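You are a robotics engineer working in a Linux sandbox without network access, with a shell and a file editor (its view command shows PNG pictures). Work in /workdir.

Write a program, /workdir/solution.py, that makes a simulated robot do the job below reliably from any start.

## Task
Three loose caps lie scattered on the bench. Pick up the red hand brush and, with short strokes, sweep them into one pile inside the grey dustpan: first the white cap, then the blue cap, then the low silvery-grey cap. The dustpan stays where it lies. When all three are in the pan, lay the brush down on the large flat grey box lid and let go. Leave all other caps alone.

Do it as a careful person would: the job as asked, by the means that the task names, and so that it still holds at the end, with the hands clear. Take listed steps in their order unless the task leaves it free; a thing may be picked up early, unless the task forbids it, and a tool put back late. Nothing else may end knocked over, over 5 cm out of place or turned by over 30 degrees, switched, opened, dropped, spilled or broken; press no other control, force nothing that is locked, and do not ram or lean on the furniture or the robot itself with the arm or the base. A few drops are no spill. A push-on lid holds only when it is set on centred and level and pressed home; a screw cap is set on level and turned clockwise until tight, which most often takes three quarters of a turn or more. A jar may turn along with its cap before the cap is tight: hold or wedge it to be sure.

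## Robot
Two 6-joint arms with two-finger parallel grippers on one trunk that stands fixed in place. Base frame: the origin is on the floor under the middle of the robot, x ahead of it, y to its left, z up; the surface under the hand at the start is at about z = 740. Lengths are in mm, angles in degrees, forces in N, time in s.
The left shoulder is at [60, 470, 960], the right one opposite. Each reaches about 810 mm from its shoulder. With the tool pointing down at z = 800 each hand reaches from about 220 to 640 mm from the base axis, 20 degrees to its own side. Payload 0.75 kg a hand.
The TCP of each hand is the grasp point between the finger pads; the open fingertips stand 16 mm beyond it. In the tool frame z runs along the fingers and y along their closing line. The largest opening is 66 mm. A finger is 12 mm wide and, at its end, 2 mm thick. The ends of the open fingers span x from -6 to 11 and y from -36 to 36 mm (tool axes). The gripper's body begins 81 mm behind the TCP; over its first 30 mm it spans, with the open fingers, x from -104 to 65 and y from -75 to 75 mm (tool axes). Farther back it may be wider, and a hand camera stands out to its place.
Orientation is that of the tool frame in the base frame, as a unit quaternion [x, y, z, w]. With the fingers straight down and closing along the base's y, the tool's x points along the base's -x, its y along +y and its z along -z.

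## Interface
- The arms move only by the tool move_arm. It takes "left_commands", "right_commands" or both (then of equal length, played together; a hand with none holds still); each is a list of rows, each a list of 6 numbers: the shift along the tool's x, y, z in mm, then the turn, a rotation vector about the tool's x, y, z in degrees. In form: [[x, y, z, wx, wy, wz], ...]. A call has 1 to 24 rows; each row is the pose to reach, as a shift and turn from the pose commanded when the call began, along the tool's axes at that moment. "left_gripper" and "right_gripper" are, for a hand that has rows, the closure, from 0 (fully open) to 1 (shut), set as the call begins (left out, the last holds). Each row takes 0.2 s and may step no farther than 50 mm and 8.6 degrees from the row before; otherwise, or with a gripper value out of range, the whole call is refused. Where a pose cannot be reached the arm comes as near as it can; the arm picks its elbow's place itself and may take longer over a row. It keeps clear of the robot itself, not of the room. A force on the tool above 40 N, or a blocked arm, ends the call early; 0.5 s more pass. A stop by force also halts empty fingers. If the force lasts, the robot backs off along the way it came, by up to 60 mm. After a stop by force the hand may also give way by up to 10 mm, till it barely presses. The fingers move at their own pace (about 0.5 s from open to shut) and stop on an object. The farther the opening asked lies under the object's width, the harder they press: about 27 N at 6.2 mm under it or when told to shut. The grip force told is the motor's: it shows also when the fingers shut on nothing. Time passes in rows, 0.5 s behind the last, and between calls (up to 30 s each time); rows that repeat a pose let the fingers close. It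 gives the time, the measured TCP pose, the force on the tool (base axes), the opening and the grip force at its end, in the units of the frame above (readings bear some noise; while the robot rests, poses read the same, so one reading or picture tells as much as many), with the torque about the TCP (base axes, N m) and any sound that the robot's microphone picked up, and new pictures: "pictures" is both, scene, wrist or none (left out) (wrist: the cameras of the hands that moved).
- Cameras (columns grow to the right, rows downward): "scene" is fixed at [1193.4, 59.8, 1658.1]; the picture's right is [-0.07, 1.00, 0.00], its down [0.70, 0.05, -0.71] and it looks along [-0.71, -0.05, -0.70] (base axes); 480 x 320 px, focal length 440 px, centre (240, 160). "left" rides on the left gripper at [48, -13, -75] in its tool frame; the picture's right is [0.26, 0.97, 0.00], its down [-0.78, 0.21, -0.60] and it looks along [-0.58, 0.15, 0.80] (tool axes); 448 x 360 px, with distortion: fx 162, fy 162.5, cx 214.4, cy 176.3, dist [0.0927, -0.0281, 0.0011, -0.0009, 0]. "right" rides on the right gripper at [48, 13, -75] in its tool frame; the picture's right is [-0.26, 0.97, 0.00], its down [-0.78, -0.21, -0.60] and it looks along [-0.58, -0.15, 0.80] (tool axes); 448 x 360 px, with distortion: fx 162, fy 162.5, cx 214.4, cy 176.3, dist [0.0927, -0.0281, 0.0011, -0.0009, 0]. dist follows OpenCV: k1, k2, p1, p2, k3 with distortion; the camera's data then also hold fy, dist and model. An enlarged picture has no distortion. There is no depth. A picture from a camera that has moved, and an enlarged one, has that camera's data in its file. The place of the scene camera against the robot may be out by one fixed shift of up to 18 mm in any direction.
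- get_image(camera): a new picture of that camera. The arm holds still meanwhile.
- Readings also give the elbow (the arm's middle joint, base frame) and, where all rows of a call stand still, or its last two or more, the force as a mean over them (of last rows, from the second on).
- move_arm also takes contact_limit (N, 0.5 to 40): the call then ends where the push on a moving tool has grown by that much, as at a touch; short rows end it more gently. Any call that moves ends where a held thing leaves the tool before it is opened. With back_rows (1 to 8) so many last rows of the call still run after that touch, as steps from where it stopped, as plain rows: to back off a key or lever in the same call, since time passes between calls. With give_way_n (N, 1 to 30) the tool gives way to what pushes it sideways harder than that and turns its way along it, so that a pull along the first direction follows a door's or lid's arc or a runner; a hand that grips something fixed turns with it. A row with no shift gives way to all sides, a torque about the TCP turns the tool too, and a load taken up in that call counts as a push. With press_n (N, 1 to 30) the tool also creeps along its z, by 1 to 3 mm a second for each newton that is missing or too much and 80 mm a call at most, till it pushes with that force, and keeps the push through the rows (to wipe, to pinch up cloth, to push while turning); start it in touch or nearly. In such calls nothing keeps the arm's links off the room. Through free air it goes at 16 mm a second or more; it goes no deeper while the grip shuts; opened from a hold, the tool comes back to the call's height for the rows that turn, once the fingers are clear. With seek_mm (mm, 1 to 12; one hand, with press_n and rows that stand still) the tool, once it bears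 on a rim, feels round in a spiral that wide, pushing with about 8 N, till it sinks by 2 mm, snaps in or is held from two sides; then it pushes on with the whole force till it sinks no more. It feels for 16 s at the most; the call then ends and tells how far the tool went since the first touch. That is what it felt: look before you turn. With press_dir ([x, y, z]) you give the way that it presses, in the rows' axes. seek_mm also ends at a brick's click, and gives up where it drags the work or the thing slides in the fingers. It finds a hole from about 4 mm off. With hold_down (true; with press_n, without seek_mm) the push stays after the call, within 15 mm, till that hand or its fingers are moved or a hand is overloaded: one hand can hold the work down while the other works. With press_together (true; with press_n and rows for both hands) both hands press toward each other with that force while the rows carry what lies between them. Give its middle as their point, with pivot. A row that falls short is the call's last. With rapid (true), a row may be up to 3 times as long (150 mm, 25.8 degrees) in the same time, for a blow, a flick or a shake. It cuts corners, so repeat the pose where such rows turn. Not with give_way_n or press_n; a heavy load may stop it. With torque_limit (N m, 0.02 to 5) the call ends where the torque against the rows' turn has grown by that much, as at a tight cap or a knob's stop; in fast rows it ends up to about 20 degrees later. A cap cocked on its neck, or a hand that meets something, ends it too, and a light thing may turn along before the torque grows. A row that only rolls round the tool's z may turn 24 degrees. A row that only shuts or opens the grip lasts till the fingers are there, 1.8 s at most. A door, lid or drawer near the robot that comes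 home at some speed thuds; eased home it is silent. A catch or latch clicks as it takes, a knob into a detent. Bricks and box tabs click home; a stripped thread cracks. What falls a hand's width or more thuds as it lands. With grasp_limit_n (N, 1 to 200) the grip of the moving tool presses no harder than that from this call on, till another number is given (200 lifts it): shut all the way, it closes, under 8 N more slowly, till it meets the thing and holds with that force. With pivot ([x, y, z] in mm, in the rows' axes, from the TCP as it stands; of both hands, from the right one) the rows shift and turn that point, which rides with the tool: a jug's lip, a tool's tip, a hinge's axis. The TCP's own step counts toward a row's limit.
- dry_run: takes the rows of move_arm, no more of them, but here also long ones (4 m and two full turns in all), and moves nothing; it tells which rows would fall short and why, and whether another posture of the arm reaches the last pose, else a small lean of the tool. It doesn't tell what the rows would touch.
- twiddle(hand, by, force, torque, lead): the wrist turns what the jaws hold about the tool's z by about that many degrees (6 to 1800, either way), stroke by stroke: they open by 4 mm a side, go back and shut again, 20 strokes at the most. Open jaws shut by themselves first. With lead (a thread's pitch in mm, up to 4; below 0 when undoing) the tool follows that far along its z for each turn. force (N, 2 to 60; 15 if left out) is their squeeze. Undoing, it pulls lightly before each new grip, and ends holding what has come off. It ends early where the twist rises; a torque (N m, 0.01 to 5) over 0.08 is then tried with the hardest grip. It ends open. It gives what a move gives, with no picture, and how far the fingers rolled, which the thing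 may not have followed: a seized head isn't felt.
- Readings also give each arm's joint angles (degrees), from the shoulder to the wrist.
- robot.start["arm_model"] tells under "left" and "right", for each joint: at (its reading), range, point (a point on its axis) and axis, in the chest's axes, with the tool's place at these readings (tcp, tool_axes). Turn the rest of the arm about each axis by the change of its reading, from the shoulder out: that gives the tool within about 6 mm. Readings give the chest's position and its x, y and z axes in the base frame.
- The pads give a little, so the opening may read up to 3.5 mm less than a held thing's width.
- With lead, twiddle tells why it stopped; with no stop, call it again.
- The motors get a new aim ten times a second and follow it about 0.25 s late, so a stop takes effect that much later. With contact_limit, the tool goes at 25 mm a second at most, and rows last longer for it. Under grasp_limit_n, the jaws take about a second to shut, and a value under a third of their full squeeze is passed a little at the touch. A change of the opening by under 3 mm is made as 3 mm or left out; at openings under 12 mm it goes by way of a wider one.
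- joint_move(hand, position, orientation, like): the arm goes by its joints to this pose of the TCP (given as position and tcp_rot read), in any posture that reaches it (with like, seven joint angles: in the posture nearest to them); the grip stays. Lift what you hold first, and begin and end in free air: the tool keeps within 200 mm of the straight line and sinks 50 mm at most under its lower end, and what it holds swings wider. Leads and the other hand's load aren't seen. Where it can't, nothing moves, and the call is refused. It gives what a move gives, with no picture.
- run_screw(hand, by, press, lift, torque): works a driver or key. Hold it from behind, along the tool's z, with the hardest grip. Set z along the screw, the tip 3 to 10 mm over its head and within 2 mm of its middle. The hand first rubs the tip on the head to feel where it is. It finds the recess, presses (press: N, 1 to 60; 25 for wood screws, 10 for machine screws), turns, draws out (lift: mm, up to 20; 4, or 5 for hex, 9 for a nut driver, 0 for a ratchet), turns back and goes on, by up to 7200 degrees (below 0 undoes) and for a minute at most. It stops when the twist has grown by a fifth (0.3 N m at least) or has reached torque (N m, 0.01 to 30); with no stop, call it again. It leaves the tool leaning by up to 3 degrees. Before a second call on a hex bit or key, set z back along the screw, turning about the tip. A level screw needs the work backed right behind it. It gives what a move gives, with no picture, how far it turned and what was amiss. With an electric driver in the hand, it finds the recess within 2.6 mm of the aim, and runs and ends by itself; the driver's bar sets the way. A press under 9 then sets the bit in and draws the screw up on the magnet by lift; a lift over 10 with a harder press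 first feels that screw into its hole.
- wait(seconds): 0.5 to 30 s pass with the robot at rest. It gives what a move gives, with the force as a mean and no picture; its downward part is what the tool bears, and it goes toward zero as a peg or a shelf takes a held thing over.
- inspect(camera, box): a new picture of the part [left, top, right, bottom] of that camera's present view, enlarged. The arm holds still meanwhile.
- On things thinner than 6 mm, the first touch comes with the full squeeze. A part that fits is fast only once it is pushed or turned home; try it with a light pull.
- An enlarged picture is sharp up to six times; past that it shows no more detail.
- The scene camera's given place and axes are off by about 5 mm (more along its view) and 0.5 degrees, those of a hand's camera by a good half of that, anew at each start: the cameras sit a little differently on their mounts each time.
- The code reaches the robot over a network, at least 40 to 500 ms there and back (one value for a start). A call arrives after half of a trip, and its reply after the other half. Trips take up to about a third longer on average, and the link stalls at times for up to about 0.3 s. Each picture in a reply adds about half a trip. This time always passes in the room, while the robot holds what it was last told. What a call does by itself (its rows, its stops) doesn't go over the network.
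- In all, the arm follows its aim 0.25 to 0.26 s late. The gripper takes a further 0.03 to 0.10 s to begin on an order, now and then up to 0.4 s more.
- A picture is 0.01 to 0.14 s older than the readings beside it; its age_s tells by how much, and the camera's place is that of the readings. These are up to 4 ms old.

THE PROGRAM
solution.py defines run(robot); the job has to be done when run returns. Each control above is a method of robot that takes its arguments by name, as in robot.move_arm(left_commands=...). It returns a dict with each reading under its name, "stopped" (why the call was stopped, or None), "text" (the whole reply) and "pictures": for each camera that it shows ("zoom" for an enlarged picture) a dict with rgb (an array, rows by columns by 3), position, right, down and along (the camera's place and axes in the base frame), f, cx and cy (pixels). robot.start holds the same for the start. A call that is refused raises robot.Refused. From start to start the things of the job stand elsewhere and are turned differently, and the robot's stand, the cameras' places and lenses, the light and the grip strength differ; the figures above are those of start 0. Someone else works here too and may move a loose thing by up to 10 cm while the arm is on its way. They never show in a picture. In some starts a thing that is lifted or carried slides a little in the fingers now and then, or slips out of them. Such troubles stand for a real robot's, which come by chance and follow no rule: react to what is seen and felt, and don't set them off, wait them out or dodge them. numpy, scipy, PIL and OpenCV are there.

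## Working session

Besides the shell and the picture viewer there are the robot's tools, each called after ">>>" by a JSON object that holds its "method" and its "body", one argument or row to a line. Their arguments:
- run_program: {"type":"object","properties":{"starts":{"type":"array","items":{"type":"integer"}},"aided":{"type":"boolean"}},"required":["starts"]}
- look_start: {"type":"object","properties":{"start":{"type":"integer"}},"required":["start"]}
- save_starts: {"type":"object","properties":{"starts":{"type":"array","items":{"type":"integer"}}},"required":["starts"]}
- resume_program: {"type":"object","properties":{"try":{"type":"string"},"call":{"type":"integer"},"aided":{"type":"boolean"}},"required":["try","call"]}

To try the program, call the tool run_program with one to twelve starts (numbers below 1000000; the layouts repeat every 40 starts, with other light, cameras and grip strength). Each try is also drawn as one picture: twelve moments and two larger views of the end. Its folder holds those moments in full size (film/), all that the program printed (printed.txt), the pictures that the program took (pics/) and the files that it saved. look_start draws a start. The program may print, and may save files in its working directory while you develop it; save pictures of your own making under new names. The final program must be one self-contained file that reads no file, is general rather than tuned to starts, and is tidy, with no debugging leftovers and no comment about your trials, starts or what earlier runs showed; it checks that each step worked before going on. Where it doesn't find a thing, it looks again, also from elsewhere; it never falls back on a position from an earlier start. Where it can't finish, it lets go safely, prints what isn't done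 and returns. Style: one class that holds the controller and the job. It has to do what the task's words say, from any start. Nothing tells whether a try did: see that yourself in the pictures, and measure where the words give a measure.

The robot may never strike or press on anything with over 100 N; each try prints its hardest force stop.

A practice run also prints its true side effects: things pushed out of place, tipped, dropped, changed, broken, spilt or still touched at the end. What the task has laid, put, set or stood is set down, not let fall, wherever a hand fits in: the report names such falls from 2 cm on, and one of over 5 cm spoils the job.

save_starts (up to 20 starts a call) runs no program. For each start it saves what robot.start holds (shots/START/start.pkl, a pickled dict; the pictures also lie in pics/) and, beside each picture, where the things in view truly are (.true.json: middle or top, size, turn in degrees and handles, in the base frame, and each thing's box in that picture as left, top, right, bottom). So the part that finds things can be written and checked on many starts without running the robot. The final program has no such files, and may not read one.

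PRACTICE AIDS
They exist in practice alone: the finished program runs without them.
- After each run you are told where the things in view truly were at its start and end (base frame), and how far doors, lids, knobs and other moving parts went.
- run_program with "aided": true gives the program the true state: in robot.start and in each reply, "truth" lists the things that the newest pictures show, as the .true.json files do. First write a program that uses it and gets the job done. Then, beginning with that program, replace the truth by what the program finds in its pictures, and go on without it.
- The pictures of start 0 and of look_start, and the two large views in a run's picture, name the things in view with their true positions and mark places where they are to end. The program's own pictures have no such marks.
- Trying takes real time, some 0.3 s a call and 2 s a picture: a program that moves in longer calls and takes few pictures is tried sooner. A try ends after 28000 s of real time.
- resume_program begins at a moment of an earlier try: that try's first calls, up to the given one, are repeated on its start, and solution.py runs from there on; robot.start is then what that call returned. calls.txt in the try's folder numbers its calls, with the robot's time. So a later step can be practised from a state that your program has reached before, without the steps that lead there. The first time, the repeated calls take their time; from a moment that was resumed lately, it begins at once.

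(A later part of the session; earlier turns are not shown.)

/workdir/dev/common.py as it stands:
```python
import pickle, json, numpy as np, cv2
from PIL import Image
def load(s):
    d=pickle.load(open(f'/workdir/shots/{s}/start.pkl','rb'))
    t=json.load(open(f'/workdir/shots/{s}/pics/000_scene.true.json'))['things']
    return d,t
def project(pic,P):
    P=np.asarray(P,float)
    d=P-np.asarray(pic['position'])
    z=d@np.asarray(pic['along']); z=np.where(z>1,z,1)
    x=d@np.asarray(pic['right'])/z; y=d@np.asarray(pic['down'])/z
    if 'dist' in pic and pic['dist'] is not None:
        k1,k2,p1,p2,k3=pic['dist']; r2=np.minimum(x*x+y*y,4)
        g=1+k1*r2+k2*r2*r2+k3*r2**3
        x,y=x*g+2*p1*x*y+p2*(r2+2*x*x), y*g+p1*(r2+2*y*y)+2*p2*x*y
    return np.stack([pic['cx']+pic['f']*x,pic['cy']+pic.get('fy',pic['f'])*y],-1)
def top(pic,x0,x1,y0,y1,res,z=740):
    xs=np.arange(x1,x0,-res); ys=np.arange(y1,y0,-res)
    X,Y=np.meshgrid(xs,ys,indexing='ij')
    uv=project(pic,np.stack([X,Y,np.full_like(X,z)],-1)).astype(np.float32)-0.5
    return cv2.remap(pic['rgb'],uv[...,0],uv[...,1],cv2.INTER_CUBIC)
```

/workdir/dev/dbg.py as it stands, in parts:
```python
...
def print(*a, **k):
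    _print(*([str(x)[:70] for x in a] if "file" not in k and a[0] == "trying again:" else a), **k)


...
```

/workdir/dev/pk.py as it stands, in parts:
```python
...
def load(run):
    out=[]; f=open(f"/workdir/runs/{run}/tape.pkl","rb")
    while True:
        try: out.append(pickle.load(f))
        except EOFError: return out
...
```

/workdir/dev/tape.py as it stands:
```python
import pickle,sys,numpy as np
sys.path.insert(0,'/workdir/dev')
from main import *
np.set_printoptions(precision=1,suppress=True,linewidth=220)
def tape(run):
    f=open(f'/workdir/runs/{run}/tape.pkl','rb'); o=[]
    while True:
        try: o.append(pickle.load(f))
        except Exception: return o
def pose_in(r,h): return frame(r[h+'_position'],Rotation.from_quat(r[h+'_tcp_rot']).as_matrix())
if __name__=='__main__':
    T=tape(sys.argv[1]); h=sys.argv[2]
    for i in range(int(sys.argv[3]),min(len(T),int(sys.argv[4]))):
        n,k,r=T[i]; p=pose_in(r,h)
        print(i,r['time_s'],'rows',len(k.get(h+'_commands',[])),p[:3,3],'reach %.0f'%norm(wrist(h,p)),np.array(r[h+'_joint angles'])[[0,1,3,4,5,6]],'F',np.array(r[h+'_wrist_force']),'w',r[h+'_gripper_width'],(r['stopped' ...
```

View /workdir/runs/090_start1010/film.png

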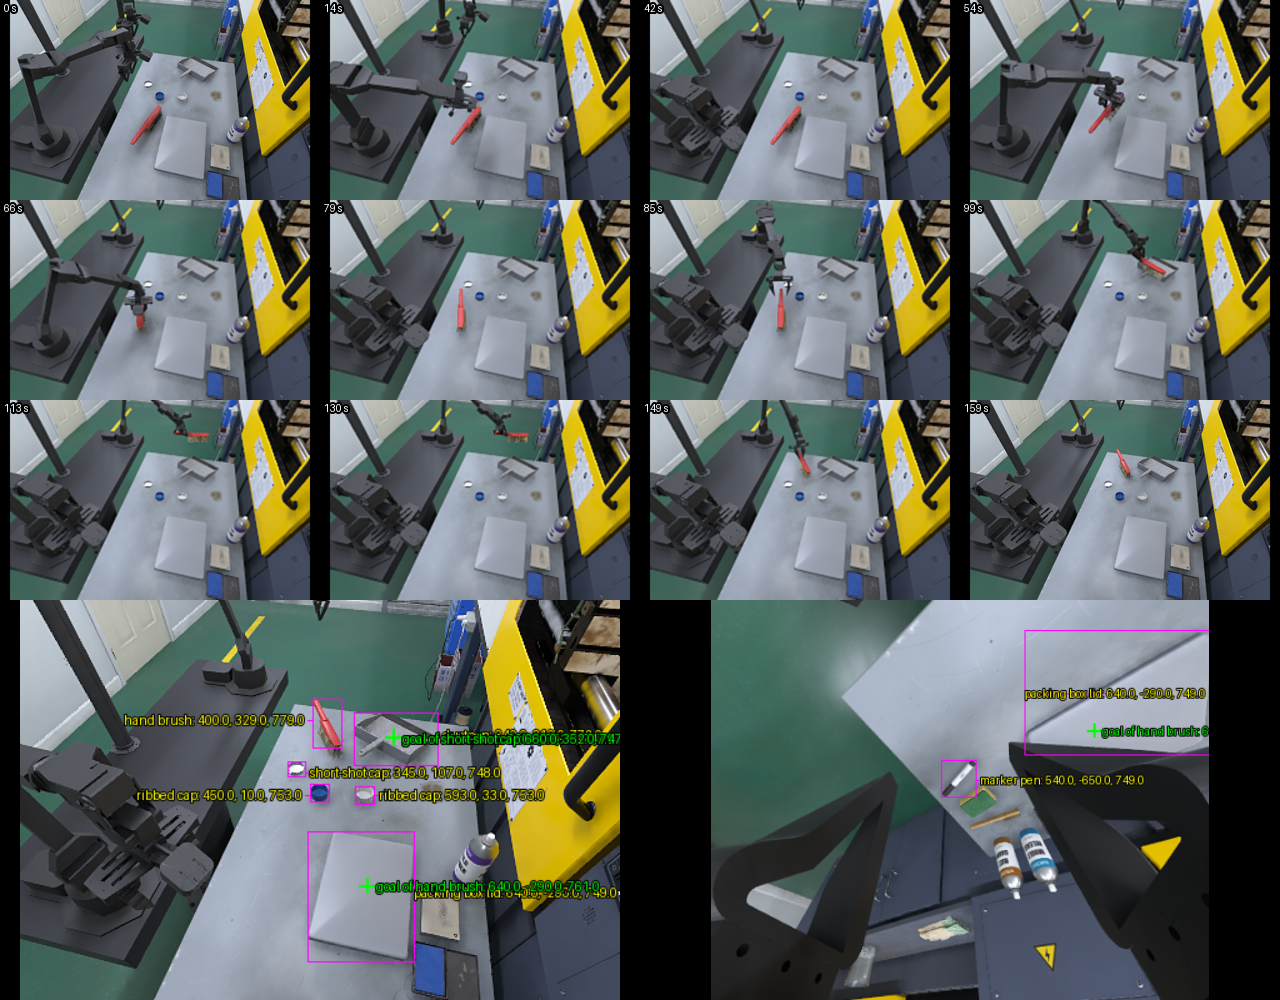

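View /workdir/runs/090_start1005/film.png

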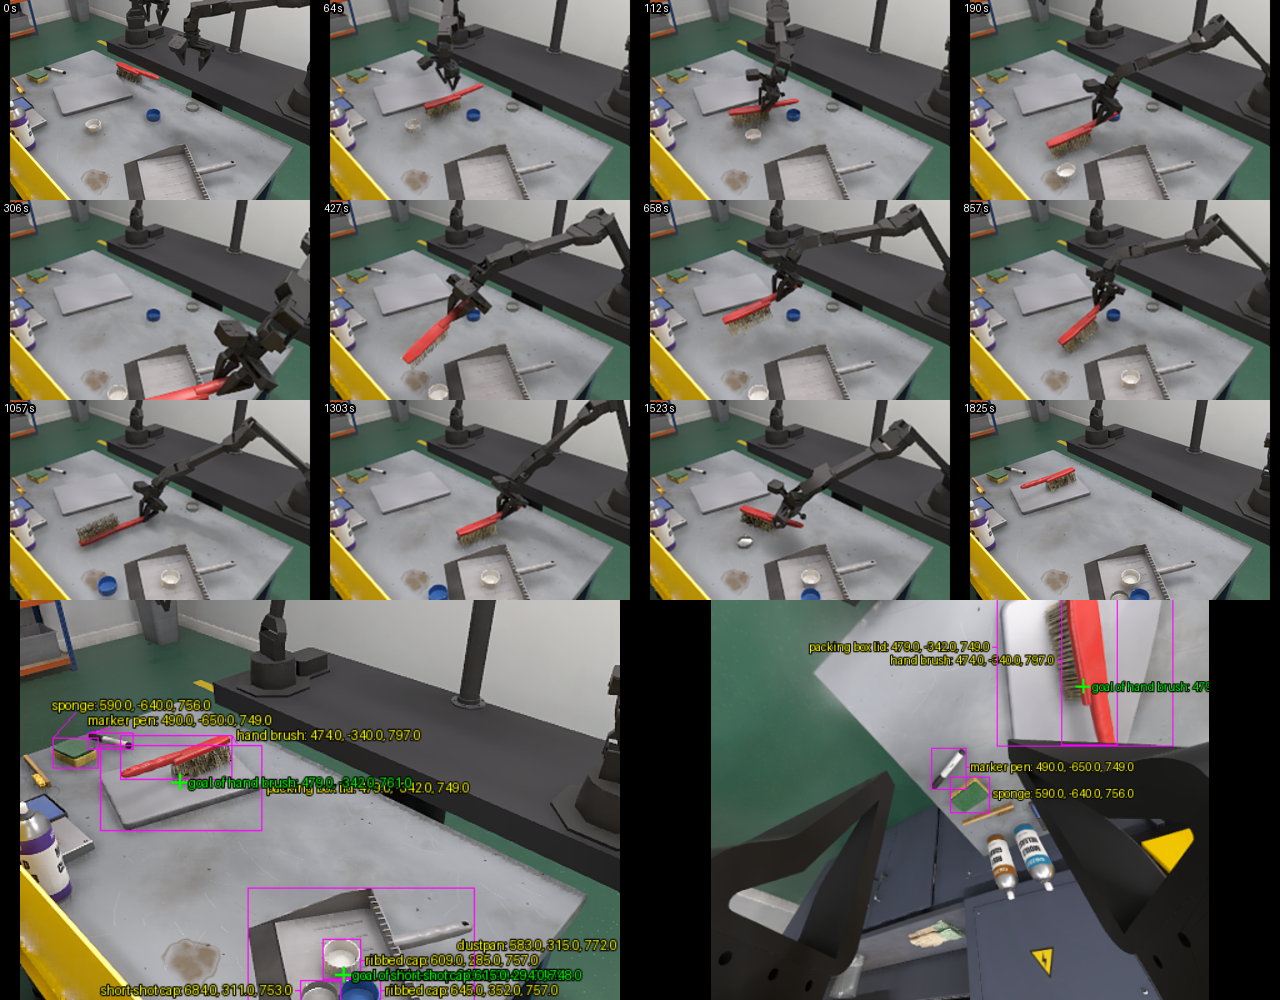

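```bash
cd /workdir && ls dev shots | head -150 | tr '\n' ' '; echo; ls runs | grep -E "_start[0-9]+$" | awk -F_start '{m=$2%40; if(m==10||m==31||m==33) print $0, m}'; python3 - <<'E'
import json,glob,numpy as np
for s in (10,31,33,4,37,5,6):
    seen={}
    for f in glob.glob(f'/workdir/shots/{s}/**/*.true.json',recursive=True):
        d=json.load(open(f)); d=d if isinstance(d,list) else d.get('things',d)
        for t in d:
            seen[(t['name'],tuple(np.round(t.get('centre',t.get('top',[0,0,0])))))]=t.get('yaw')
    print(s,[(k[0],[int(v) for v in k[1][:2]],y) for k,y in seen.items() if 'pan' in k[0] or 'cap' in k[0] or 'drawer' in k[0] or 'pen' in k[0]])
E
```

```text
dev: __pycache__ base.py bench.py camerr.py cases collect.py common.py cover.py cover2.py creep.py cs.py ctl.py dbg.py door.py doordata.py dooreval.py dragx.py dx.py ed.py errmodel.py exp.py f.sh far.py feas.py fexp.py gap.py gexp.py gexp_body.py grab.py held.py hexp.py hist.py hp.py hyst.py hyst2.py inhand.py jexp.py judge.py jumps.py kicks.py l10.py lay.py lg.sh lip.py lipstat.py main.py main_old.py mock.py mont.py nk.py offline.py offline2.py offvar.py ov.py panmoves.py pantrack.py pexp.py pexp_body.py phantom.py pk.py plan.py plantest.py planviz.py plat.py prof.pkl puts.py replay.py rgrip.py ringdata.py ringdata0.pkl ringdata1.pkl ringdbg.py ringeval.py rp.py rput.py rput2.py rput3.py rput4.py rroll.py sb.py seat.pkl seat.py seat2.py seat3.py seat4.py seat5.py seat6.py seat7.py seatdata.py see.py short.py slides.pkl slides.py slides2.py slides3.py slides4.py slides5.py slides6.py slides7.py slip.py slope.pkl slope2.py slope3.py slope4.py slopedata.py stops.py stopx.py svcmp.py svcmp2.py t1.py t2.py t3.py t4.py t556.py t_bias.py t_cap.py t_f2.py t_f3.py t_f4.py t_f5.py t_f6.py t_fl.py t_force.py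 t_lean.py t_marg.py t_marg2.py t_plan2.py t_reach.py t_rest.py t_see.py t_spot.py t_st.py t_tip.py t_x.py tape.py tdrop.py texp.py tints.py tints0.pkl tints1.pkl tints2.py tnear.py tops.py tput.py tputr.py truecam.py views.py wallx.py xg.py 
004_start33 33
005_start10 10
008_start10 10
066_start410 10
076_start511 31
090_start1010 10
10 [('ribbed cap', [593, 33], -36.0), ('dustpan', [640, 319], 59.0), ('ribbed cap', [450, 10], -90.0), ('short-shot cap', [345, 107], 154.0), ('left bench drawer', [383, 150], None)]
31 [('ribbed cap', [636, -111], -86.0), ('dustpan', [576, 268], 78.0), ('ribbed cap', [400, -40], -90.0), ('short-shot cap', [225, 39], -10.0), ('left bench drawer', [333, 100], None)]
33 [('ribbed cap', [615, 75], 154.0), ('dustpan', [619, 378], 85.0), ('ribbed cap', [430, 73], 129.0), ('short-shot cap', [397, 164], -162.0)]
4 [('ribbed cap', [526, -41], 153.0), ('dustpan', [572, 293], 62.0), ('ribbed cap', [400, 10], -90.0), ('short-shot cap', [264, 94], 130.0)]
37 [('ribbed cap', [619, -124], -173.0), ('dustpan', [526, 182], 44.0), ('ribbed cap', [402, -101], -125.0), ('short-shot cap', [263, -11], -112.0)]
5 [('ribbed cap', [623, -106], 93.0), ('dustpan', [584, 315], -33.0), ('ribbed cap', [411, 12], 108.0), ('short-shot cap', [247, 86], 105.0), ('left bench drawer', [333, 150], None)]
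6 [('ribbed cap', [607, 80], -39.0), ('dustpan', [538, 385], -23.0), ('ribbed cap', [462, 77], -147.0), ('short-shot cap', [256, 123], -10.0)]
```

```bash
cd /workdir && cat dev/l10.py; cat dev/stopx.py; head -c 600 runs/090_start1004/calls.txt; grep -n -i "stop" runs/090_start1004/calls.txt | cut -c1-260 | head
```

```text
from offline import *
n=int(sys.argv[1]); s=setup(n); s.holder='left'; s.grip=GRIP['left']
land=s.terrain(['white']); r=s.chart('white',land); pan=s.pose_of('pan')
print('pan frame values; rows depth, cols side')
js=range(95+0,95+22)
print('     ',' '.join(f'{(j-95)*10:4d}' for j in js))
for i in range(95-12,95+14):
    w=apply(pan,[((i-95)*10,(j-95)*10,0) for j in js]); cr=s.cap_room(land,w*[1,1,0]+[0,0,BENCH],0)
    print(f'{(i-95)*10:5d}',' '.join((f'{r.values[i,j]:4.0f}' if r.values[i,j]<900 else ('   x' if c>0 else '   .')) for j,c in zip(js,cr)))
for loc in ((40,165),(0,160),(-30,140),(-40,110),(-40,90)):
    w=apply(pan,[(*loc,0)]); print(loc,w[0,:2],'dist',from_shoulder('left',w),'edge',s.edge_room(w))
    for turn in range(-180,180,30):
        room=s.brush_room(land,w,s.state[SLOT['pan']][3]+turn*DEG,26)[:,0]; h=room.argmax()
        print('   ',turn,round(float(room[h]),1),(HOLDS[h]/[1,1,DEG,DEG]).round(1),end=';')
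    print()
from tape import *
import re
for run in sys.argv[1:]:
    T=tape(run); L=open(f'/workdir/runs/{run}/log.txt').read()
    for i,(n,k,r) in enumerate(T):
        if i and r['stopped'] and 'left_commands' in k and 'held thing' not in r['stopped']:
            before=L[:L.index(f'STOPPED {i} ')]; after=L[len(before):].split('\n')[1]
            o=[]
            for rr in (T[i-1][2],r):
                p=pose_in(rr,'left'); q=inverse('left',p); tr=forward('left',q+rr['state'][:6]+FLEX*gravity('left',q))
                o+=[apply(tr@np.linalg.inv(GRIP['left']),(146,0,64)).round(),'r%.0f L%.1f'%(norm(wrist('left',p)),shoulder_load('left',p,GRIP['left'])),(q/DEG).round()[[1,2,4]]]
            print(run[-3:],i,r['stopped'][11:17],'of',len(k['left_commands']),*o,'F',np.round(r['left_wrist_force']),re.findall(r'door \d+',before)[-1],after.split('] ')[1][:12])
1 2.4 s move_arm
2 4.0 s move_arm
3 7.0 s move_arm
4 10.8 s move_arm
5 12.8 s move_arm
6 17.6 s move_arm
7 19.8 s move_arm
8 40.5 s move_arm
9 43.7 s move_arm
10 47.1 s move_arm
11 48.9 s move_arm
12 50.4 s move_arm
13 52.2 s move_arm
14 57.6 s move_arm
15 58.9 s move_arm
16 60.7 s move_arm
17 61.9 s move_arm
18 63.1 s move_arm
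19 64.4 s move_arm
20 65.6 s move_arm
21 66.8 s move_arm
22 67.8 s move_arm
23 69.2 s move_arm
24 70.6 s move_arm
25 72.3 s move_arm
26 75.7 s move_arm
27 79.7 s move_arm
28 81.9 s move_arm
29 83.8 s move_arm
30 85.6 s move_arm
31 88.6 s move_arm
32 89.9 s move_arm
33 9
```

View /workdir/runs/090_start1004/film.png

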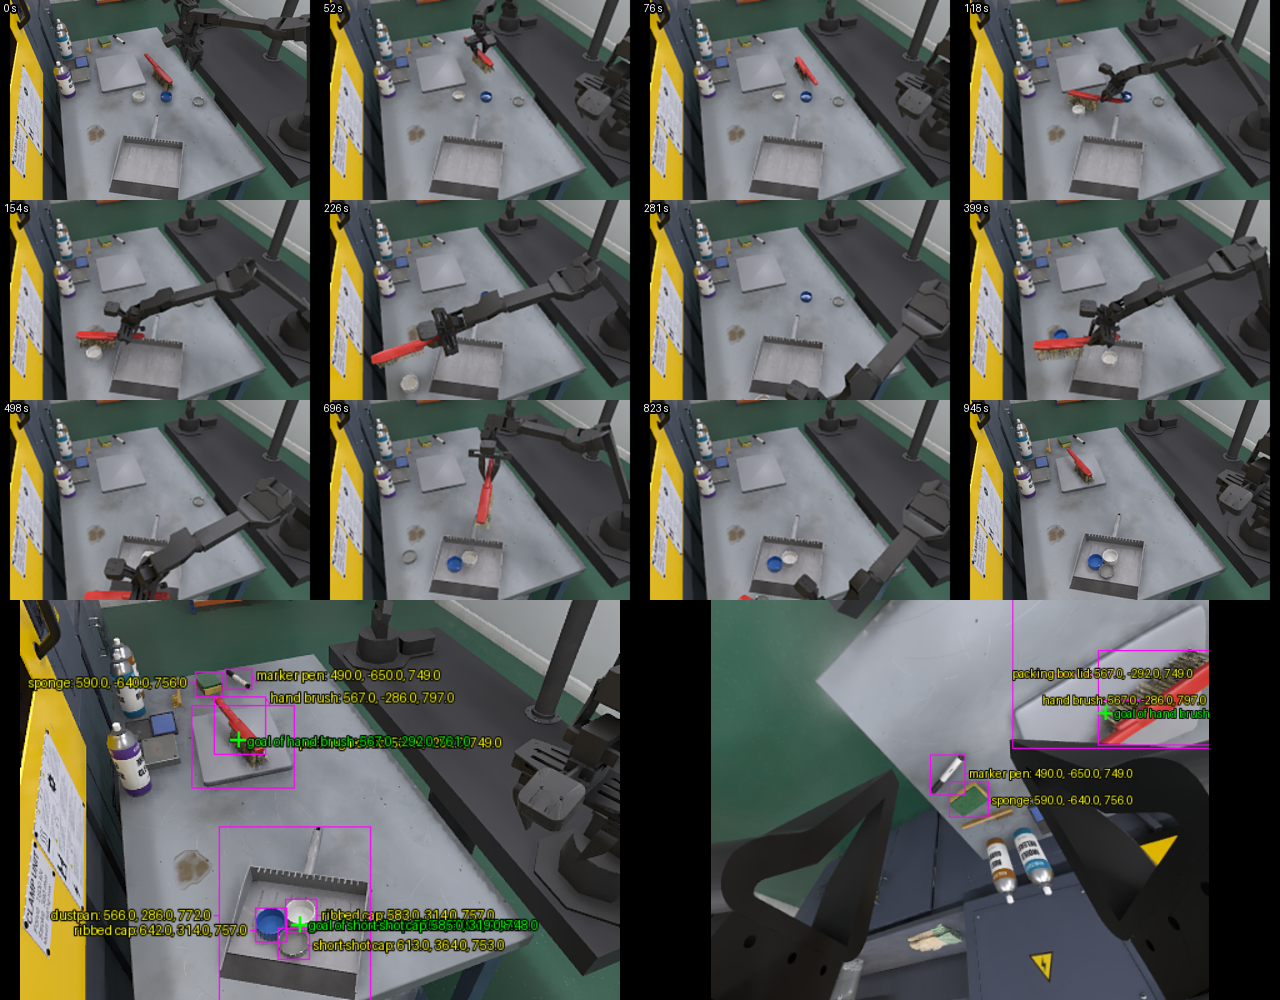

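```bash
cd /workdir/dev && cat offline.py | head -60; OMP_NUM_THREADS=1 python3 l10.py 10 2>&1 | cut -c1-420; ls ../runs | grep -E "_start[0-9]+$" | awk -F_start '{m=$2%40; if(m==4||m==37) print $0}' | tr '\n' ' '
```

```text
import sys,time,pickle; sys.path.insert(0,'/workdir/dev')
from main import *
from common import load
from plantest import LEFT,FRONT
np.set_printoptions(precision=1,suppress=True,linewidth=200)
def truth(tr):
    g=lambda k:[t for t in tr if t['name']==k]; o={}
    r=sorted(g('ribbed cap'),key=lambda c:-c['centre'][0])+g('short-shot cap')
    for n,c in zip(CAPS,r): o[n]=np.array([*c['centre'][:2],0])
    p=g('dustpan')[0]; a=p['yaw']*DEG; o['pan']=np.array([*(p['centre'][:2]+171.5*way(a)[:2]),a+np.pi])
    for n,k in(('lid','packing box lid'),('brush','hand brush')): p=g(k)[0]; o[n]=np.array([*p['centre'][:2],p['yaw']*DEG])
    return o
def setup(n):
    d,t=load(n); s=Sweeper(Record(start=d)); tr=truth(t); tr['bench']=np.array([min(FRONT[n],tr['grey'][0]-16),LEFT[n],0])
    for k,v in tr.items(): s.state[SLOT[k]]=[*v[:2],BENCH,v[2],0,0]; s.found.add(k)
    for h in SIDE: s.view_of(h)
    return s
def simulate(n,noise=3,show=False):
    s=setup(n); rng=np.random.default_rng(n); o=f'{n:2d}'; t=time.time()
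    for name in CAPS:
        k=0; first=None
        try:
            while k<40:
                st=s.next_stroke(name)
                if st is None: break
                if first is None: first=st.price
                L=st.length
                if st.mounts: L=st.gap+FLICK_TO/np.cos(st.direction-s.state[SLOT['pan']][3]) if st.gap<LIP_GAP+10 else st.gap-LIP_GAP
                if show: print(name,s.spot_of(name)[:2],local(s.pose_of('pan'),s.spot_of(name))[:2],'turn %d L %d'%(wrap(st.direction-s.state[SLOT['pan']][3])/DEG,L),st.hold/[1,1,DEG,DEG],st.mounts,round(st.price,1))
                s.state[SLOT[name]][:3]+=L*way(st.direction)+np.r_[rng.normal(0,noise,2),0]; k+=1
        except RuntimeError as e: o+=f' | {name} FAIL after {k}'; break
        s.swept.append(name); o+=f' | {k:2d} ({first:3.0f}) {local(s.pose_of("pan"),s.spot_of(name))[:2].round()}'
    print(o,f'{time.time()-t:.0f}s',flush=True)
if __name__=='__main__':
    for n in sys.argv[1:]: simulate(int(n.strip('v')),show='v' in n)
pan frame values; rows depth, cols side
         0   10   20   30   40   50   60   70   80   90  100  110  120  130  140  150  160  170  180  190  200  210
 -120    .    .    .    .    .    .    .    .    .    .    .    .    .    .    .    .    .    .    .    .    .    .
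 -110    .    .    .    .    .    .    .    .    .    .    .    .    .    .    .    .    .    .    .    .    .    .
 -100    .    .    .    .    .    .    .    .    .    .    .    .    .    .    .    .    x    x    .    .    .    .
  -90    .    .    .    .    .    .    .    .    .    .    .    .    .    .    x    x    x    x    x    .    .    .
  -80    .    .    .    .    .    .    .    .    .    .    .    .    .    x    x    x    x    x    x    x    .    .
  -70    .    .    .    .    .    .    .    .    .    .    .    x    x    x    x    x    x    x    x    x    .    .
  -60    .    .    .    .    .    .    .    .    .    x    x    x    x    x    x    x    x    x    x    x    x    .
  -50    .    .    .    .    .    .    .    .   30   32    x    x    x    x    x    x    x    x    x    x    x    .
  -40    .    .    .    .    .    .   12   13   29   28    x    x    x    x    x    x    x    x    x    x    x    x
  -30    .    .    .    .    9   10   10   12   21   27   30    x    x    x    x    x    x    x    x    x    x    x
  -20    .    .    .    8    8    6    8   11   19   42    .    .    .    .    .    x    x    x    x    x    x    x
  -10    .    5    6    6    4    5    6    7   15    .    .    .    .    .    .    x    x    x    x    x    x    x
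    0    5    5    3    3    4    5    5    8   12    .    .    .    .    .    .    .    x    x    x    x    x    x
   10    3    3    3    3    4    4    5    7   11    .    .    .    .    .    .    .    x    x    x    x    x    x
   20    2    2    3    3    3    4    5    6   11    .    .    .    .    .    .    .    x    x    x    x    x    x
   30    2    2    3    3    3    4    4    6   11    .    .    .    .    .    .    .    x    x    x    x    x    x
   40    2    2    3    3    3    3    5    7   12    .    .    .    .    .    .    .    x    x    x    x    x    x
   50    2    2    3    3    3    4    6    9   12    .    .    .    .    .    .    .    x    x    x    x    x    x
   60    2    2    3    2    3    4    5    9   11    .    .    .    .    .    .    .    x    x    x    x    x    x
   70    2    2    2    2    3    4    5    9   11    .    .    .    .    .    .    .    x    x    x    x    x    x
   80    2    2    2    2    3    4    6    8   11    .    .    .    .    .    .    .    x    x    x    x    x    x
   90    1    2    2    2    3    4    7    8   10    .    .    .    .    .    .    .    x    x    x    x    x    x
  100    1    2    2    2    3    4    6    8   10    .    .    .    .    .    .    .    x    x    x    x    x    x
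  110    1    1    2    2    3    4    6    9   11    .    .    .    .    .    .    .    x    x    x    x    x    x
  120    1    1    2    2    3    5    7    9   12    .    .    .    .    .    .    .    x    x    x    x    x    x
  130    1    1    1    2    3    4    6    8   12    .    .    .    .    .    .    .    x    x    x    x    x    x
(40, 165) [849.2 346.7] dist [798.7] edge [91.8]
    -180 -1.0 [ 1. 92.  3. 28.];    -150 -1.0 [-1. 25.  3.  0.];    -120 -1.0 [-1. 92.  3.  0.];    -90 -1.0 [ -0.3 128.   18.    0. ];    -60 -1.0 [  0. 128.  18.   0.];    -30 -1.0 [  0.3 128.   18.    0. ];    0 -1.0 [ 1. 25.  3.  0.];    30 -1.0 [ 1. 25.  3.  0.];    60 -1.0 [ 1. 25.  3.  0.];    90 -1.0 [  1.7 128.   18.    0. ];    120 -1.0 [ -1.7 128.   18.    0. ];    150 -1.0 [ -1.7 128.   18.    0. ];
(0, 160) [865.5 383.6] dist [810.1] edge [75.5]
    -180 -1.0 [  1. 116.   3.  28.];    -150 -1.0 [-1. 25.  3.  0.];    -120 -1.0 [-1. 25.  3.  0.];    -90 -1.0 [ -0.3 128.   18.    0. ];    -60 -1.0 [  0. 128.  18.   0.];    -30 -1.0 [  0.3 128.   18.    0. ];    0 -1.0 [ 1. 25.  3.  0.];    30 -1.0 [ 1. 25.  3.  0.];    60 -1.0 [ 1. 25.  3.  0.];    90 -1.0 [  1.7 128.   18.    0. ];    120 -1.0 [ -1.7 128.   18.    0. ];    150 -1.0 [ -1.7 128.   18.    0. ];
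(-30, 140) [863.8 419.6] dist [805.4] edge [60.4]
    -180 -1.0 [ 1. 92.  3. 28.];    -150 -1.0 [-1. 25.  3.  0.];    -120 -1.0 [-1. 25.  3.  0.];    -90 -1.0 [ -0.7 128.   18.    0. ];    -60 -1.0 [ -0.3 128.   18.    0. ];    -30 -1.0 [  0. 128.  18.   0.];    0 -1.0 [ 1. 25.  3.  0.];    30 -1.0 [ 1. 25.  3.  0.];    60 16.1 [ -1. 116.   3.  14.];    90 8.0 [ -1. 116.  14.  28.];    120 -1.0 [ -1.7 128.   18.    0. ];    150 -1.0 [ -1.7 128.   18.    0. ];
(-40, 110) [843.2 443.6] dist [783.7] edge [36.4]
    -180 -1.0 [ 1. 92.  3. 28.];    -150 -1.0 [-1. 25.  3.  0.];    -120 -1.0 [-1. 25.  3.  0.];    -90 -1.0 [ -0.7 128.   18.    0. ];    -60 -1.0 [ -0.3 128.   18.    0. ];    -30 -1.0 [  0. 128.  18.   0.];    0 -1.0 [ 1. 25.  3.  0.];    30 -1.0 [ 1. 25.  3.  0.];    60 57.2 [ -1. 116.  14.  28.];    90 43.2 [ -1. 120.  25.  28.];    120 -1.0 [ -1.7 128.   18.    0. ];    150 8.2 [  1. 120.  25.  28.];
(-40, 90) [826.1 453.9] dist [766.2] edge [26.1]
    -180 22.9 [  0.7 128.   18.    0. ];    -150 22.9 [  1. 128.  18.   0.];    -120 22.9 [  1.3 128.   18.    0. ];    -90 22.9 [  1.7 128.   18.    0. ];    -60 22.9 [  2. 128.  18.   0.];    -30 22.9 [ -1.7 128.   18.    0. ];    0 22.9 [ -1.3 128.   18.    0. ];    30 33.5 [ -1. 116.   3. -28.];    60 74.6 [ -1. 120.  25.  28.];    90 63.7 [ -1. 120.  25.  28.];    120 22.9 [  0. 128.  18.   0.];    150 29.7 [  1
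008_start4 026_start77 027_start77 057_start117 057_start157 057_start44 057_start84 058_start117 058_start157 059_start157 060_start157 061_start117 061_start157 062_start117 062_start157 062_start44 062_start84 066_start404 067_start404 077_start517 077_start524 080_start557 081_start564 082_start564 082_start597 082_start604 082_start644 082_start684 083_start637 083_start724 083_start764 084_start677 084_start717 084_start724 084_start804 084_start844 088_start757 088_start804 089_start757 090_start1004 
```

>>> {"method": "run_program", "body": {
  "starts": [1012,1013,1014,1015,1016,1017,1018,1019,1020,1021,1022,1023],
  "aided": false
}}

```text
start 1012: the program ran to its end; ended at 378 s after 130 calls; force stops 0; side effects: none; picture: runs/091_start1012/film.png
truly, at the start (base frame, mm): hand brush middle [280.0, -231.0, 779.0], turned 87.0 degrees; ribbed cap middle [572.0, -49.0, 753.0], turned -113.0 degrees; dustpan middle [599.0, 289.0, 772.0], turned -129.0 degrees; ribbed cap middle [397.0, 16.0, 753.0], turned 35.0 degrees; short-shot cap middle [298.0, 108.0, 748.0], turned -88.0 degrees; packing box lid middle [557.0, -312.0, 749.0], turned -88.0 degrees
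truly, at the end (base frame, mm): hand brush middle [553.0, -304.0, 797.0], turned 108.0 degrees; ribbed cap middle [591.0, 259.0, 757.0], turned -132.0 degrees; dustpan middle [599.0, 289.0, 772.0], turned -129.0 degrees; ribbed cap middle [638.0, 216.0, 757.0], turned 8.0 degrees; short-shot cap middle [586.0, 193.0, 753.0], turned -148.0 degrees; packing box lid middle [557.0, -312.0, 749.0], turned -88.0 degrees; marker pen middle [490.0, -650.0, 749.0], turned -70.0 degrees; sponge middle [590.0, -640.0, 756.0]
truly, parts that move: right bench drawer slides from 0 (shut) to 360 (open) mm: 0 at the start, 0 to 0 on the way, 0 at the end; mould cleaner spray button slides from 0 (shut) to 3 (open) mm: -0 at the start, -0 to -0 on the way, -0 at the end

start 1013: the program ran to its end; ended at 515 s after 157 calls; force stops 0; side effects: none; picture: runs/091_start1013/film.png
truly, at the start (base frame, mm): hand brush middle [305.0, -335.0, 779.0], turned 44.0 degrees; ribbed cap middle [558.0, -62.0, 753.0], turned 141.0 degrees; dustpan middle [657.0, 264.0, 772.0], turned 101.0 degrees; ribbed cap middle [381.0, 7.0, 753.0], turned -102.0 degrees; short-shot cap middle [278.0, 104.0, 748.0], turned -67.0 degrees; packing box lid middle [565.0, -340.0, 749.0], turned -90.0 degrees; left bench drawer middle [333.0, 150.0, 616.0], slid to 0.0 (shut 0.0, open 360.0)
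truly, at the end (base frame, mm): hand brush middle [564.0, -337.0, 797.0], turned 107.0 degrees; ribbed cap middle [663.0, 284.0, 757.0], turned 150.0 degrees; dustpan middle [658.0, 262.0, 772.0], turned 101.0 degrees; ribbed cap middle [636.0, 334.0, 757.0], turned -89.0 degrees; short-shot cap middle [687.0, 361.0, 753.0], turned -97.0 degrees; packing box lid middle [565.0, -340.0, 749.0], turned -90.0 degrees; marker pen middle [490.0, -650.0, 749.0], turned -70.0 degrees; sponge middle [590.0, -640.0, 756.0]
truly, parts that move: left bench drawer slides from 0 (shut) to 360 (open) mm: 0 at the start, 0 to 0 on the way, 0 at the end; right bench drawer slides from 0 (shut) to 360 (open) mm: 0 at the start, 0 to 0 on the way, 0 at the end; mould cleaner spray button slides from 0 (shut) to 3 (open) mm: -0 at the start, -0 to -0 on the way, -0 at the end; rust guard spray button slides from 0 (shut) to 3 (open) mm: -0 at the start, -0 to -0 on the way, -0 at the end

start 1014: the program ran to its end; ended at 529 s after 160 calls; force stops 0; side effects: none; picture: runs/091_start1014/film.png
truly, at the start (base frame, mm): hand brush middle [468.0, -232.0, 779.0], turned 86.0 degrees; ribbed cap middle [704.0, 195.0, 753.0], turned -165.0 degrees; dustpan middle [620.0, 456.0, 772.0], turned 170.0 degrees; ribbed cap middle [450.0, 160.0, 753.0], turned -90.0 degrees; short-shot cap middle [271.0, 232.0, 748.0], turned -119.0 degrees; packing box lid middle [640.0, -140.0, 749.0], turned -90.0 degrees
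truly, at the end (base frame, mm): hand brush middle [639.0, -135.0, 797.0], turned -121.0 degrees; ribbed cap middle [614.0, 470.0, 756.0], turned -146.0 degrees; dustpan middle [623.0, 456.0, 772.0], turned 171.0 degrees; ribbed cap middle [573.0, 429.0, 757.0], turned -96.0 degrees; short-shot cap middle [558.0, 484.0, 752.0], turned -99.0 degrees; packing box lid middle [640.0, -140.0, 749.0], turned -90.0 degrees; marker pen middle [540.0, -500.0, 749.0], turned -70.0 degrees
truly, parts that move: right bench drawer slides from 0 (shut) to 360 (open) mm: 0 at the start, 0 to 0 on the way, 0 at the end; mould release spray button slides from 0 (shut) to 3 (open) mm: -0 at the start, -0 to -0 on the way, -0 at the end; mould cleaner spray button slides from 0 (shut) to 3 (open) mm: -0 at the start, -0 to -0 on the way, -0 at the end; left bench drawer slides from 0 (shut) to 360 (open) mm: 0 at the start, 0 to 0 on the way, 0 at the end; rust guard spray button slides from 0 (shut) to 3 (open) mm: -0 at the start, -0 to -0 on the way, -0 at the end

start 1015: the program ran to its end; ended at 482 s after 151 calls; force stops 0; side effects: none; picture: runs/091_start1015/film.png
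truly, at the start (base frame, mm): hand brush middle [278.0, -456.0, 779.0], turned 77.0 degrees; ribbed cap middle [618.0, -53.0, 753.0], turned -43.0 degrees; dustpan middle [593.0, 197.0, 772.0], turned 159.0 degrees; ribbed cap middle [413.0, -63.0, 753.0], turned -178.0 degrees; short-shot cap middle [346.0, 17.0, 748.0], turned -176.0 degrees; packing box lid middle [590.0, -390.0, 749.0], turned -90.0 degrees; mould cleaner spray button middle [850.0, -295.0, 929.0], slid to -0.0 (shut 0.0, open 3.0); left bench drawer middle [333.0, 50.0, 616.0], slid to 0.0 (shut 0.0, open 360.0); spare wear plate middle [780.0, -420.0, 751.0], turned -90.0 degrees
truly, at the end (base frame, mm): hand brush middle [590.0, -382.0, 797.0], turned 106.0 degrees; ribbed cap middle [569.0, 209.0, 757.0], turned -13.0 degrees; dustpan middle [595.0, 196.0, 772.0], turned 159.0 degrees; ribbed cap middle [532.0, 164.0, 757.0], turned -178.0 degrees; short-shot cap middle [513.0, 219.0, 753.0], turned -161.0 degrees; packing box lid middle [590.0, -390.0, 749.0], turned -90.0 degrees; marker pen middle [490.0, -750.0, 749.0], turned -70.0 degrees
truly, parts that move: mould cleaner spray button slides from 0 (shut) to 3 (open) mm: -0 at the start, -0 to -0 on the way, -0 at the end; left bench drawer slides from 0 (shut) to 360 (open) mm: 0 at the start, 0 to 0 on the way, 0 at the end; right bench drawer slides from 0 (shut) to 360 (open) mm: 0 at the start, 0 to 0 on the way, 0 at the end; mould release spray button slides from 0 (shut) to 3 (open) mm: -0 at the start, -0 to -0 on the way, -0 at the end; power off button slides from 0 (shut) to 3 (open) mm: -0 at the start, -0 to -0 on the way, -0 at the end

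start 1016: the program ran to its end; ended at 667 s after 252 calls; force stops 0; side effects: none; picture: runs/091_start1016/film.png
truly, at the start (base frame, mm): hand brush middle [307.0, -410.0, 779.0], turned 82.0 degrees; ribbed cap middle [571.0, -78.0, 753.0], turned 91.0 degrees; dustpan middle [655.0, 259.0, 772.0], turned -171.0 degrees; ribbed cap middle [383.0, -41.0, 753.0], turned -110.0 degrees; short-shot cap middle [253.0, 49.0, 748.0], turned 157.0 degrees; packing box lid middle [557.0, -316.0, 749.0], turned 93.0 degrees
truly, at the end (base frame, mm): hand brush middle [556.0, -306.0, 797.0], turned 108.0 degrees; ribbed cap middle [627.0, 257.0, 757.0], turned 107.0 degrees; dustpan middle [657.0, 260.0, 772.0], turned -170.0 degrees; ribbed cap middle [614.0, 198.0, 757.0], turned -114.0 degrees; short-shot cap middle [572.0, 236.0, 753.0], turned 150.0 degrees; packing box lid middle [557.0, -316.0, 749.0], turned 93.0 degrees; marker pen middle [490.0, -700.0, 749.0], turned -70.0 degrees
truly, parts that move: mould cleaner spray button slides from 0 (shut) to 3 (open) mm: -0 at the start, -0 to -0 on the way, -0 at the end; right bench drawer slides from 0 (shut) to 360 (open) mm: 0 at the start, 0 to 0 on the way, 0 at the end; left bench drawer slides from 0 (shut) to 360 (open) mm: 0 at the start, 0 to 0 on the way, 0 at the end; mould release spray button slides from 0 (shut) to 3 (open) mm: -0 at the start, -0 to -0 on the way, -0 at the end
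trying again: the brush left the hand

start 1017: the program ran to its end; ended at 1429 s after 591 calls; force stops 0; side effects: none; picture: runs/091_start1017/film.png
truly, at the start (base frame, mm): hand brush middle [341.0, -376.0, 779.0], turned 96.0 degrees; ribbed cap middle [604.0, -28.0, 753.0], turned 45.0 degrees; dustpan middle [507.0, 246.0, 772.0], turned 109.0 degrees; ribbed cap middle [354.0, -10.0, 753.0], turned 174.0 degrees; short-shot cap middle [280.0, 60.0, 748.0], turned -90.0 degrees; packing box lid middle [540.0, -340.0, 749.0], turned -90.0 degrees
truly, at the end (base frame, mm): hand brush middle [538.0, -334.0, 797.0], turned 105.0 degrees; ribbed cap middle [478.0, 263.0, 757.0], turned 7.0 degrees; dustpan middle [507.0, 246.0, 772.0], turned 109.0 degrees; ribbed cap middle [529.0, 295.0, 757.0], turned -148.0 degrees; short-shot cap middle [485.0, 330.0, 753.0], turned -87.0 degrees; packing box lid middle [540.0, -340.0, 749.0], turned -90.0 degrees; marker pen middle [440.0, -700.0, 749.0], turned -70.0 degrees; sponge middle [540.0, -690.0, 756.0]
truly, parts that move: mould cleaner spray button slides from 0 (shut) to 3 (open) mm: -0 at the start, -0 to -0 on the way, -0 at the end; rust guard spray button slides from 0 (shut) to 3 (open) mm: -0 at the start, -0 to -0 on the way, -0 at the end; power off button slides from 0 (shut) to 3 (open) mm: -0 at the start, -0 to -0 on the way, -0 at the end

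start 1018: the program ran to its end; ended at 1134 s after 430 calls; force stops 0; side effects: none; picture: runs/091_start1018/film.png
truly, at the start (base frame, mm): hand brush middle [246.0, -210.0, 779.0], turned 75.0 degrees; ribbed cap middle [566.0, -70.0, 753.0], turned -7.0 degrees; dustpan middle [548.0, 266.0, 772.0], turned 7.0 degrees; ribbed cap middle [354.0, 15.0, 753.0], turned 27.0 degrees; short-shot cap middle [281.0, 115.0, 748.0], turned 63.0 degrees; packing box lid middle [540.0, -290.0, 749.0], turned -90.0 degrees
truly, at the end (base frame, mm): hand brush middle [538.0, -287.0, 797.0], turned 105.0 degrees; ribbed cap middle [563.0, 234.0, 756.0], turned 63.0 degrees; dustpan middle [547.0, 265.0, 772.0], turned 7.0 degrees; ribbed cap middle [596.0, 280.0, 757.0], turned 81.0 degrees; short-shot cap middle [622.0, 213.0, 752.0], turned 92.0 degrees; packing box lid middle [540.0, -290.0, 749.0], turned -90.0 degrees; marker pen middle [440.0, -650.0, 749.0], turned -70.0 degrees; sponge middle [540.0, -640.0, 756.0]
truly, parts that move: mould cleaner spray button slides from 0 (shut) to 3 (open) mm: -0 at the start, -0 to -0 on the way, -0 at the end; mould release spray button slides from 0 (shut) to 3 (open) mm: -0 at the start, -0 to -0 on the way, -0 at the end; power off button slides from 0 (shut) to 3 (open) mm: -0 at the start, -0 to -0 on the way, -0 at the end; rust guard spray button slides from 0 (shut) to 3 (open) mm: -0 at the start, -0 to -0 on the way, -0 at the end

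start 1019: the program ran to its end; ended at 131 s after 37 calls; force stops 0; side effects: none; picture: runs/091_start1019/film.png
truly, at the start (base frame, mm): hand brush middle [307.0, -340.0, 779.0], turned 63.0 degrees; ribbed cap middle [592.0, -39.0, 753.0], turned -86.0 degrees; dustpan middle [634.0, 249.0, 772.0], turned 161.0 degrees; ribbed cap middle [384.0, -22.0, 753.0], turned 124.0 degrees; short-shot cap middle [275.0, 93.0, 748.0], turned 25.0 degrees; packing box lid middle [590.0, -290.0, 749.0], turned -90.0 degrees; left bench drawer middle [333.0, 150.0, 616.0], slid to 0.0 (shut 0.0, open 360.0)
truly, at the end (base frame, mm): hand brush middle [638.0, 71.0, 780.0], turned -107.0 degrees; ribbed cap middle [533.0, -32.0, 753.0], turned -96.0 degrees; dustpan middle [634.0, 249.0, 772.0], turned 161.0 degrees; packing box lid middle [590.0, -290.0, 749.0], turned -90.0 degrees; marker pen middle [490.0, -650.0, 749.0], turned -70.0 degrees
truly, parts that move: left bench drawer slides from 0 (shut) to 360 (open) mm: 0 at the start, 0 to 0 on the way, 0 at the end; right bench drawer slides from 0 (shut) to 360 (open) mm: 0 at the start, 0 to 0 on the way, 0 at the end; mould cleaner spray button slides from 0 (shut) to 3 (open) mm: -0 at the start, -0 to -0 on the way, -0 at the end
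trying again: the brush left the hand
stopping: no hand reaches the brush; not done: the white cap isn't in the pan, the blue cap isn't in the pan, the grey cap isn't in the pan, the brush isn't on the lid

start 1020: the program ran to its end; ended at 446 s after 156 calls; force stops 0; side effects: none; picture: runs/091_start1020/film.png
truly, at the start (base frame, mm): hand brush middle [267.0, -292.0, 779.0], turned 79.0 degrees; ribbed cap middle [559.0, 12.0, 753.0], turned -64.0 degrees; dustpan middle [484.0, 256.0, 772.0], turned -82.0 degrees; ribbed cap middle [361.0, 12.0, 753.0], turned -98.0 degrees; short-shot cap middle [276.0, 103.0, 748.0], turned -24.0 degrees; packing box lid middle [504.0, -228.0, 749.0], turned 103.0 degrees
truly, at the end (base frame, mm): hand brush middle [503.0, -220.0, 797.0], turned 119.0 degrees; ribbed cap middle [489.0, 244.0, 757.0], turned -69.0 degrees; dustpan middle [484.0, 259.0, 772.0], turned -82.0 degrees; ribbed cap middle [456.0, 197.0, 757.0], turned -119.0 degrees; short-shot cap middle [507.0, 171.0, 753.0], turned -37.0 degrees; packing box lid middle [504.0, -228.0, 749.0], turned 103.0 degrees; marker pen middle [440.0, -650.0, 749.0], turned -70.0 degrees; sponge middle [540.0, -640.0, 756.0]
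truly, parts that move: mould cleaner spray button slides from 0 (shut) to 3 (open) mm: -0 at the start, -0 to -0 on the way, -0 at the end; mould release spray button slides from 0 (shut) to 3 (open) mm: -0 at the start, -0 to -0 on the way, -0 at the end

start 1021: the program ran to its end; ended at 514 s after 158 calls; force stops 0; side effects: none; picture: runs/091_start1021/film.png
truly, at the start (base frame, mm): hand brush middle [328.0, -228.0, 779.0], turned 104.0 degrees; ribbed cap middle [610.0, 97.0, 753.0], turned -142.0 degrees; dustpan middle [551.0, 448.0, 772.0], turned 176.0 degrees; ribbed cap middle [334.0, 55.0, 753.0], turned -105.0 degrees; short-shot cap middle [344.0, 168.0, 748.0], turned -177.0 degrees; packing box lid middle [522.0, -320.0, 749.0], turned 88.0 degrees
truly, at the end (base frame, mm): hand brush middle [522.0, -314.0, 797.0], turned 104.0 degrees; ribbed cap middle [525.0, 451.0, 757.0], turned -127.0 degrees; dustpan middle [556.0, 449.0, 772.0], turned 178.0 degrees; ribbed cap middle [494.0, 401.0, 757.0], turned -103.0 degrees; short-shot cap middle [460.0, 446.0, 753.0], turned 160.0 degrees; packing box lid middle [522.0, -320.0, 749.0], turned 88.0 degrees; marker pen middle [440.0, -600.0, 749.0], turned -70.0 degrees; sponge middle [540.0, -590.0, 756.0]
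truly, parts that move: mould release spray button slides from 0 (shut) to 3 (open) mm: -0 at the start, -0 to -0 on the way, -0 at the end; mould cleaner spray button slides from 0 (shut) to 3 (open) mm: -0 at the start, -0 to -0 on the way, -0 at the end; power off button slides from 0 (shut) to 3 (open) mm: -0 at the start, -0 to -0 on the way, -0 at the end; rust guard spray button slides from 0 (shut) to 3 (open) mm: -0 at the start, -0 to -0 on the way, -0 at the end

start 1022: the program ran to its end; ended at 697 s after 252 calls; force stops 0; side effects: none; picture: runs/091_start1022/film.png
truly, at the start (base frame, mm): hand brush middle [424.0, -251.0, 779.0], turned -97.0 degrees; ribbed cap middle [584.0, 71.0, 753.0], turned 178.0 degrees; dustpan middle [616.0, 387.0, 772.0], turned -160.0 degrees; ribbed cap middle [410.0, 91.0, 753.0], turned -116.0 degrees; short-shot cap middle [310.0, 151.0, 748.0], turned 83.0 degrees; packing box lid middle [590.0, -240.0, 749.0], turned -90.0 degrees
truly, at the end (base frame, mm): hand brush middle [588.0, -234.0, 797.0], turned 105.0 degrees; ribbed cap middle [584.0, 366.0, 757.0], turned -174.0 degrees; dustpan middle [617.0, 388.0, 772.0], turned -159.0 degrees; ribbed cap middle [582.0, 306.0, 757.0], turned -137.0 degrees; short-shot cap middle [533.0, 336.0, 753.0], turned 53.0 degrees; packing box lid middle [590.0, -240.0, 749.0], turned -90.0 degrees; marker pen middle [490.0, -600.0, 749.0], turned -70.0 degrees; sponge middle [590.0, -590.0, 756.0]
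truly, parts that move: right bench drawer slides from 0 (shut) to 360 (open) mm: 0 at the start, 0 to 0 on the way, 0 at the end; mould cleaner spray button slides from 0 (shut) to 3 (open) mm: -0 at the start, -0 to -0 on the way, -0 at the end; left bench drawer slides from 0 (shut) to 360 (open) mm: 0 at the start, 0 to 0 on the way, 0 at the end

start 1023: the program ran to its end; ended at 564 s after 159 calls; force stops 0; side effects: none; picture: runs/091_start1023/film.png
truly, at the start (base frame, mm): hand brush middle [361.0, -357.0, 779.0], turned 1.0 degrees; ribbed cap middle [597.0, 28.0, 753.0], turned 47.0 degrees; dustpan middle [688.0, 329.0, 772.0], turned 134.0 degrees; ribbed cap middle [433.0, -5.0, 753.0], turned 146.0 degrees; short-shot cap middle [315.0, 100.0, 748.0], turned 93.0 degrees; packing box lid middle [640.0, -290.0, 749.0], turned -90.0 degrees; left bench drawer middle [383.0, 150.0, 616.0], slid to 0.0 (shut 0.0, open 360.0)
truly, at the end (base frame, mm): hand brush middle [633.0, -293.0, 797.0], turned -120.0 degrees; ribbed cap middle [681.0, 336.0, 757.0], turned 54.0 degrees; dustpan middle [693.0, 325.0, 772.0], turned 135.0 degrees; ribbed cap middle [624.0, 328.0, 757.0], turned 156.0 degrees; short-shot cap middle [639.0, 383.0, 753.0], turned 90.0 degrees; packing box lid middle [640.0, -290.0, 749.0], turned -90.0 degrees; marker pen middle [540.0, -650.0, 749.0], turned -70.0 degrees
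truly, parts that move: left bench drawer slides from 0 (shut) to 360 (open) mm: 0 at the start, 0 to 0 on the way, 0 at the end; right bench drawer slides from 0 (shut) to 360 (open) mm: 0 at the start, 0 to 0 on the way, 0 at the end; mould cleaner spray button slides from 0 (shut) to 3 (open) mm: -0 at the start, -0 to -0 on the way, -0 at the end
```

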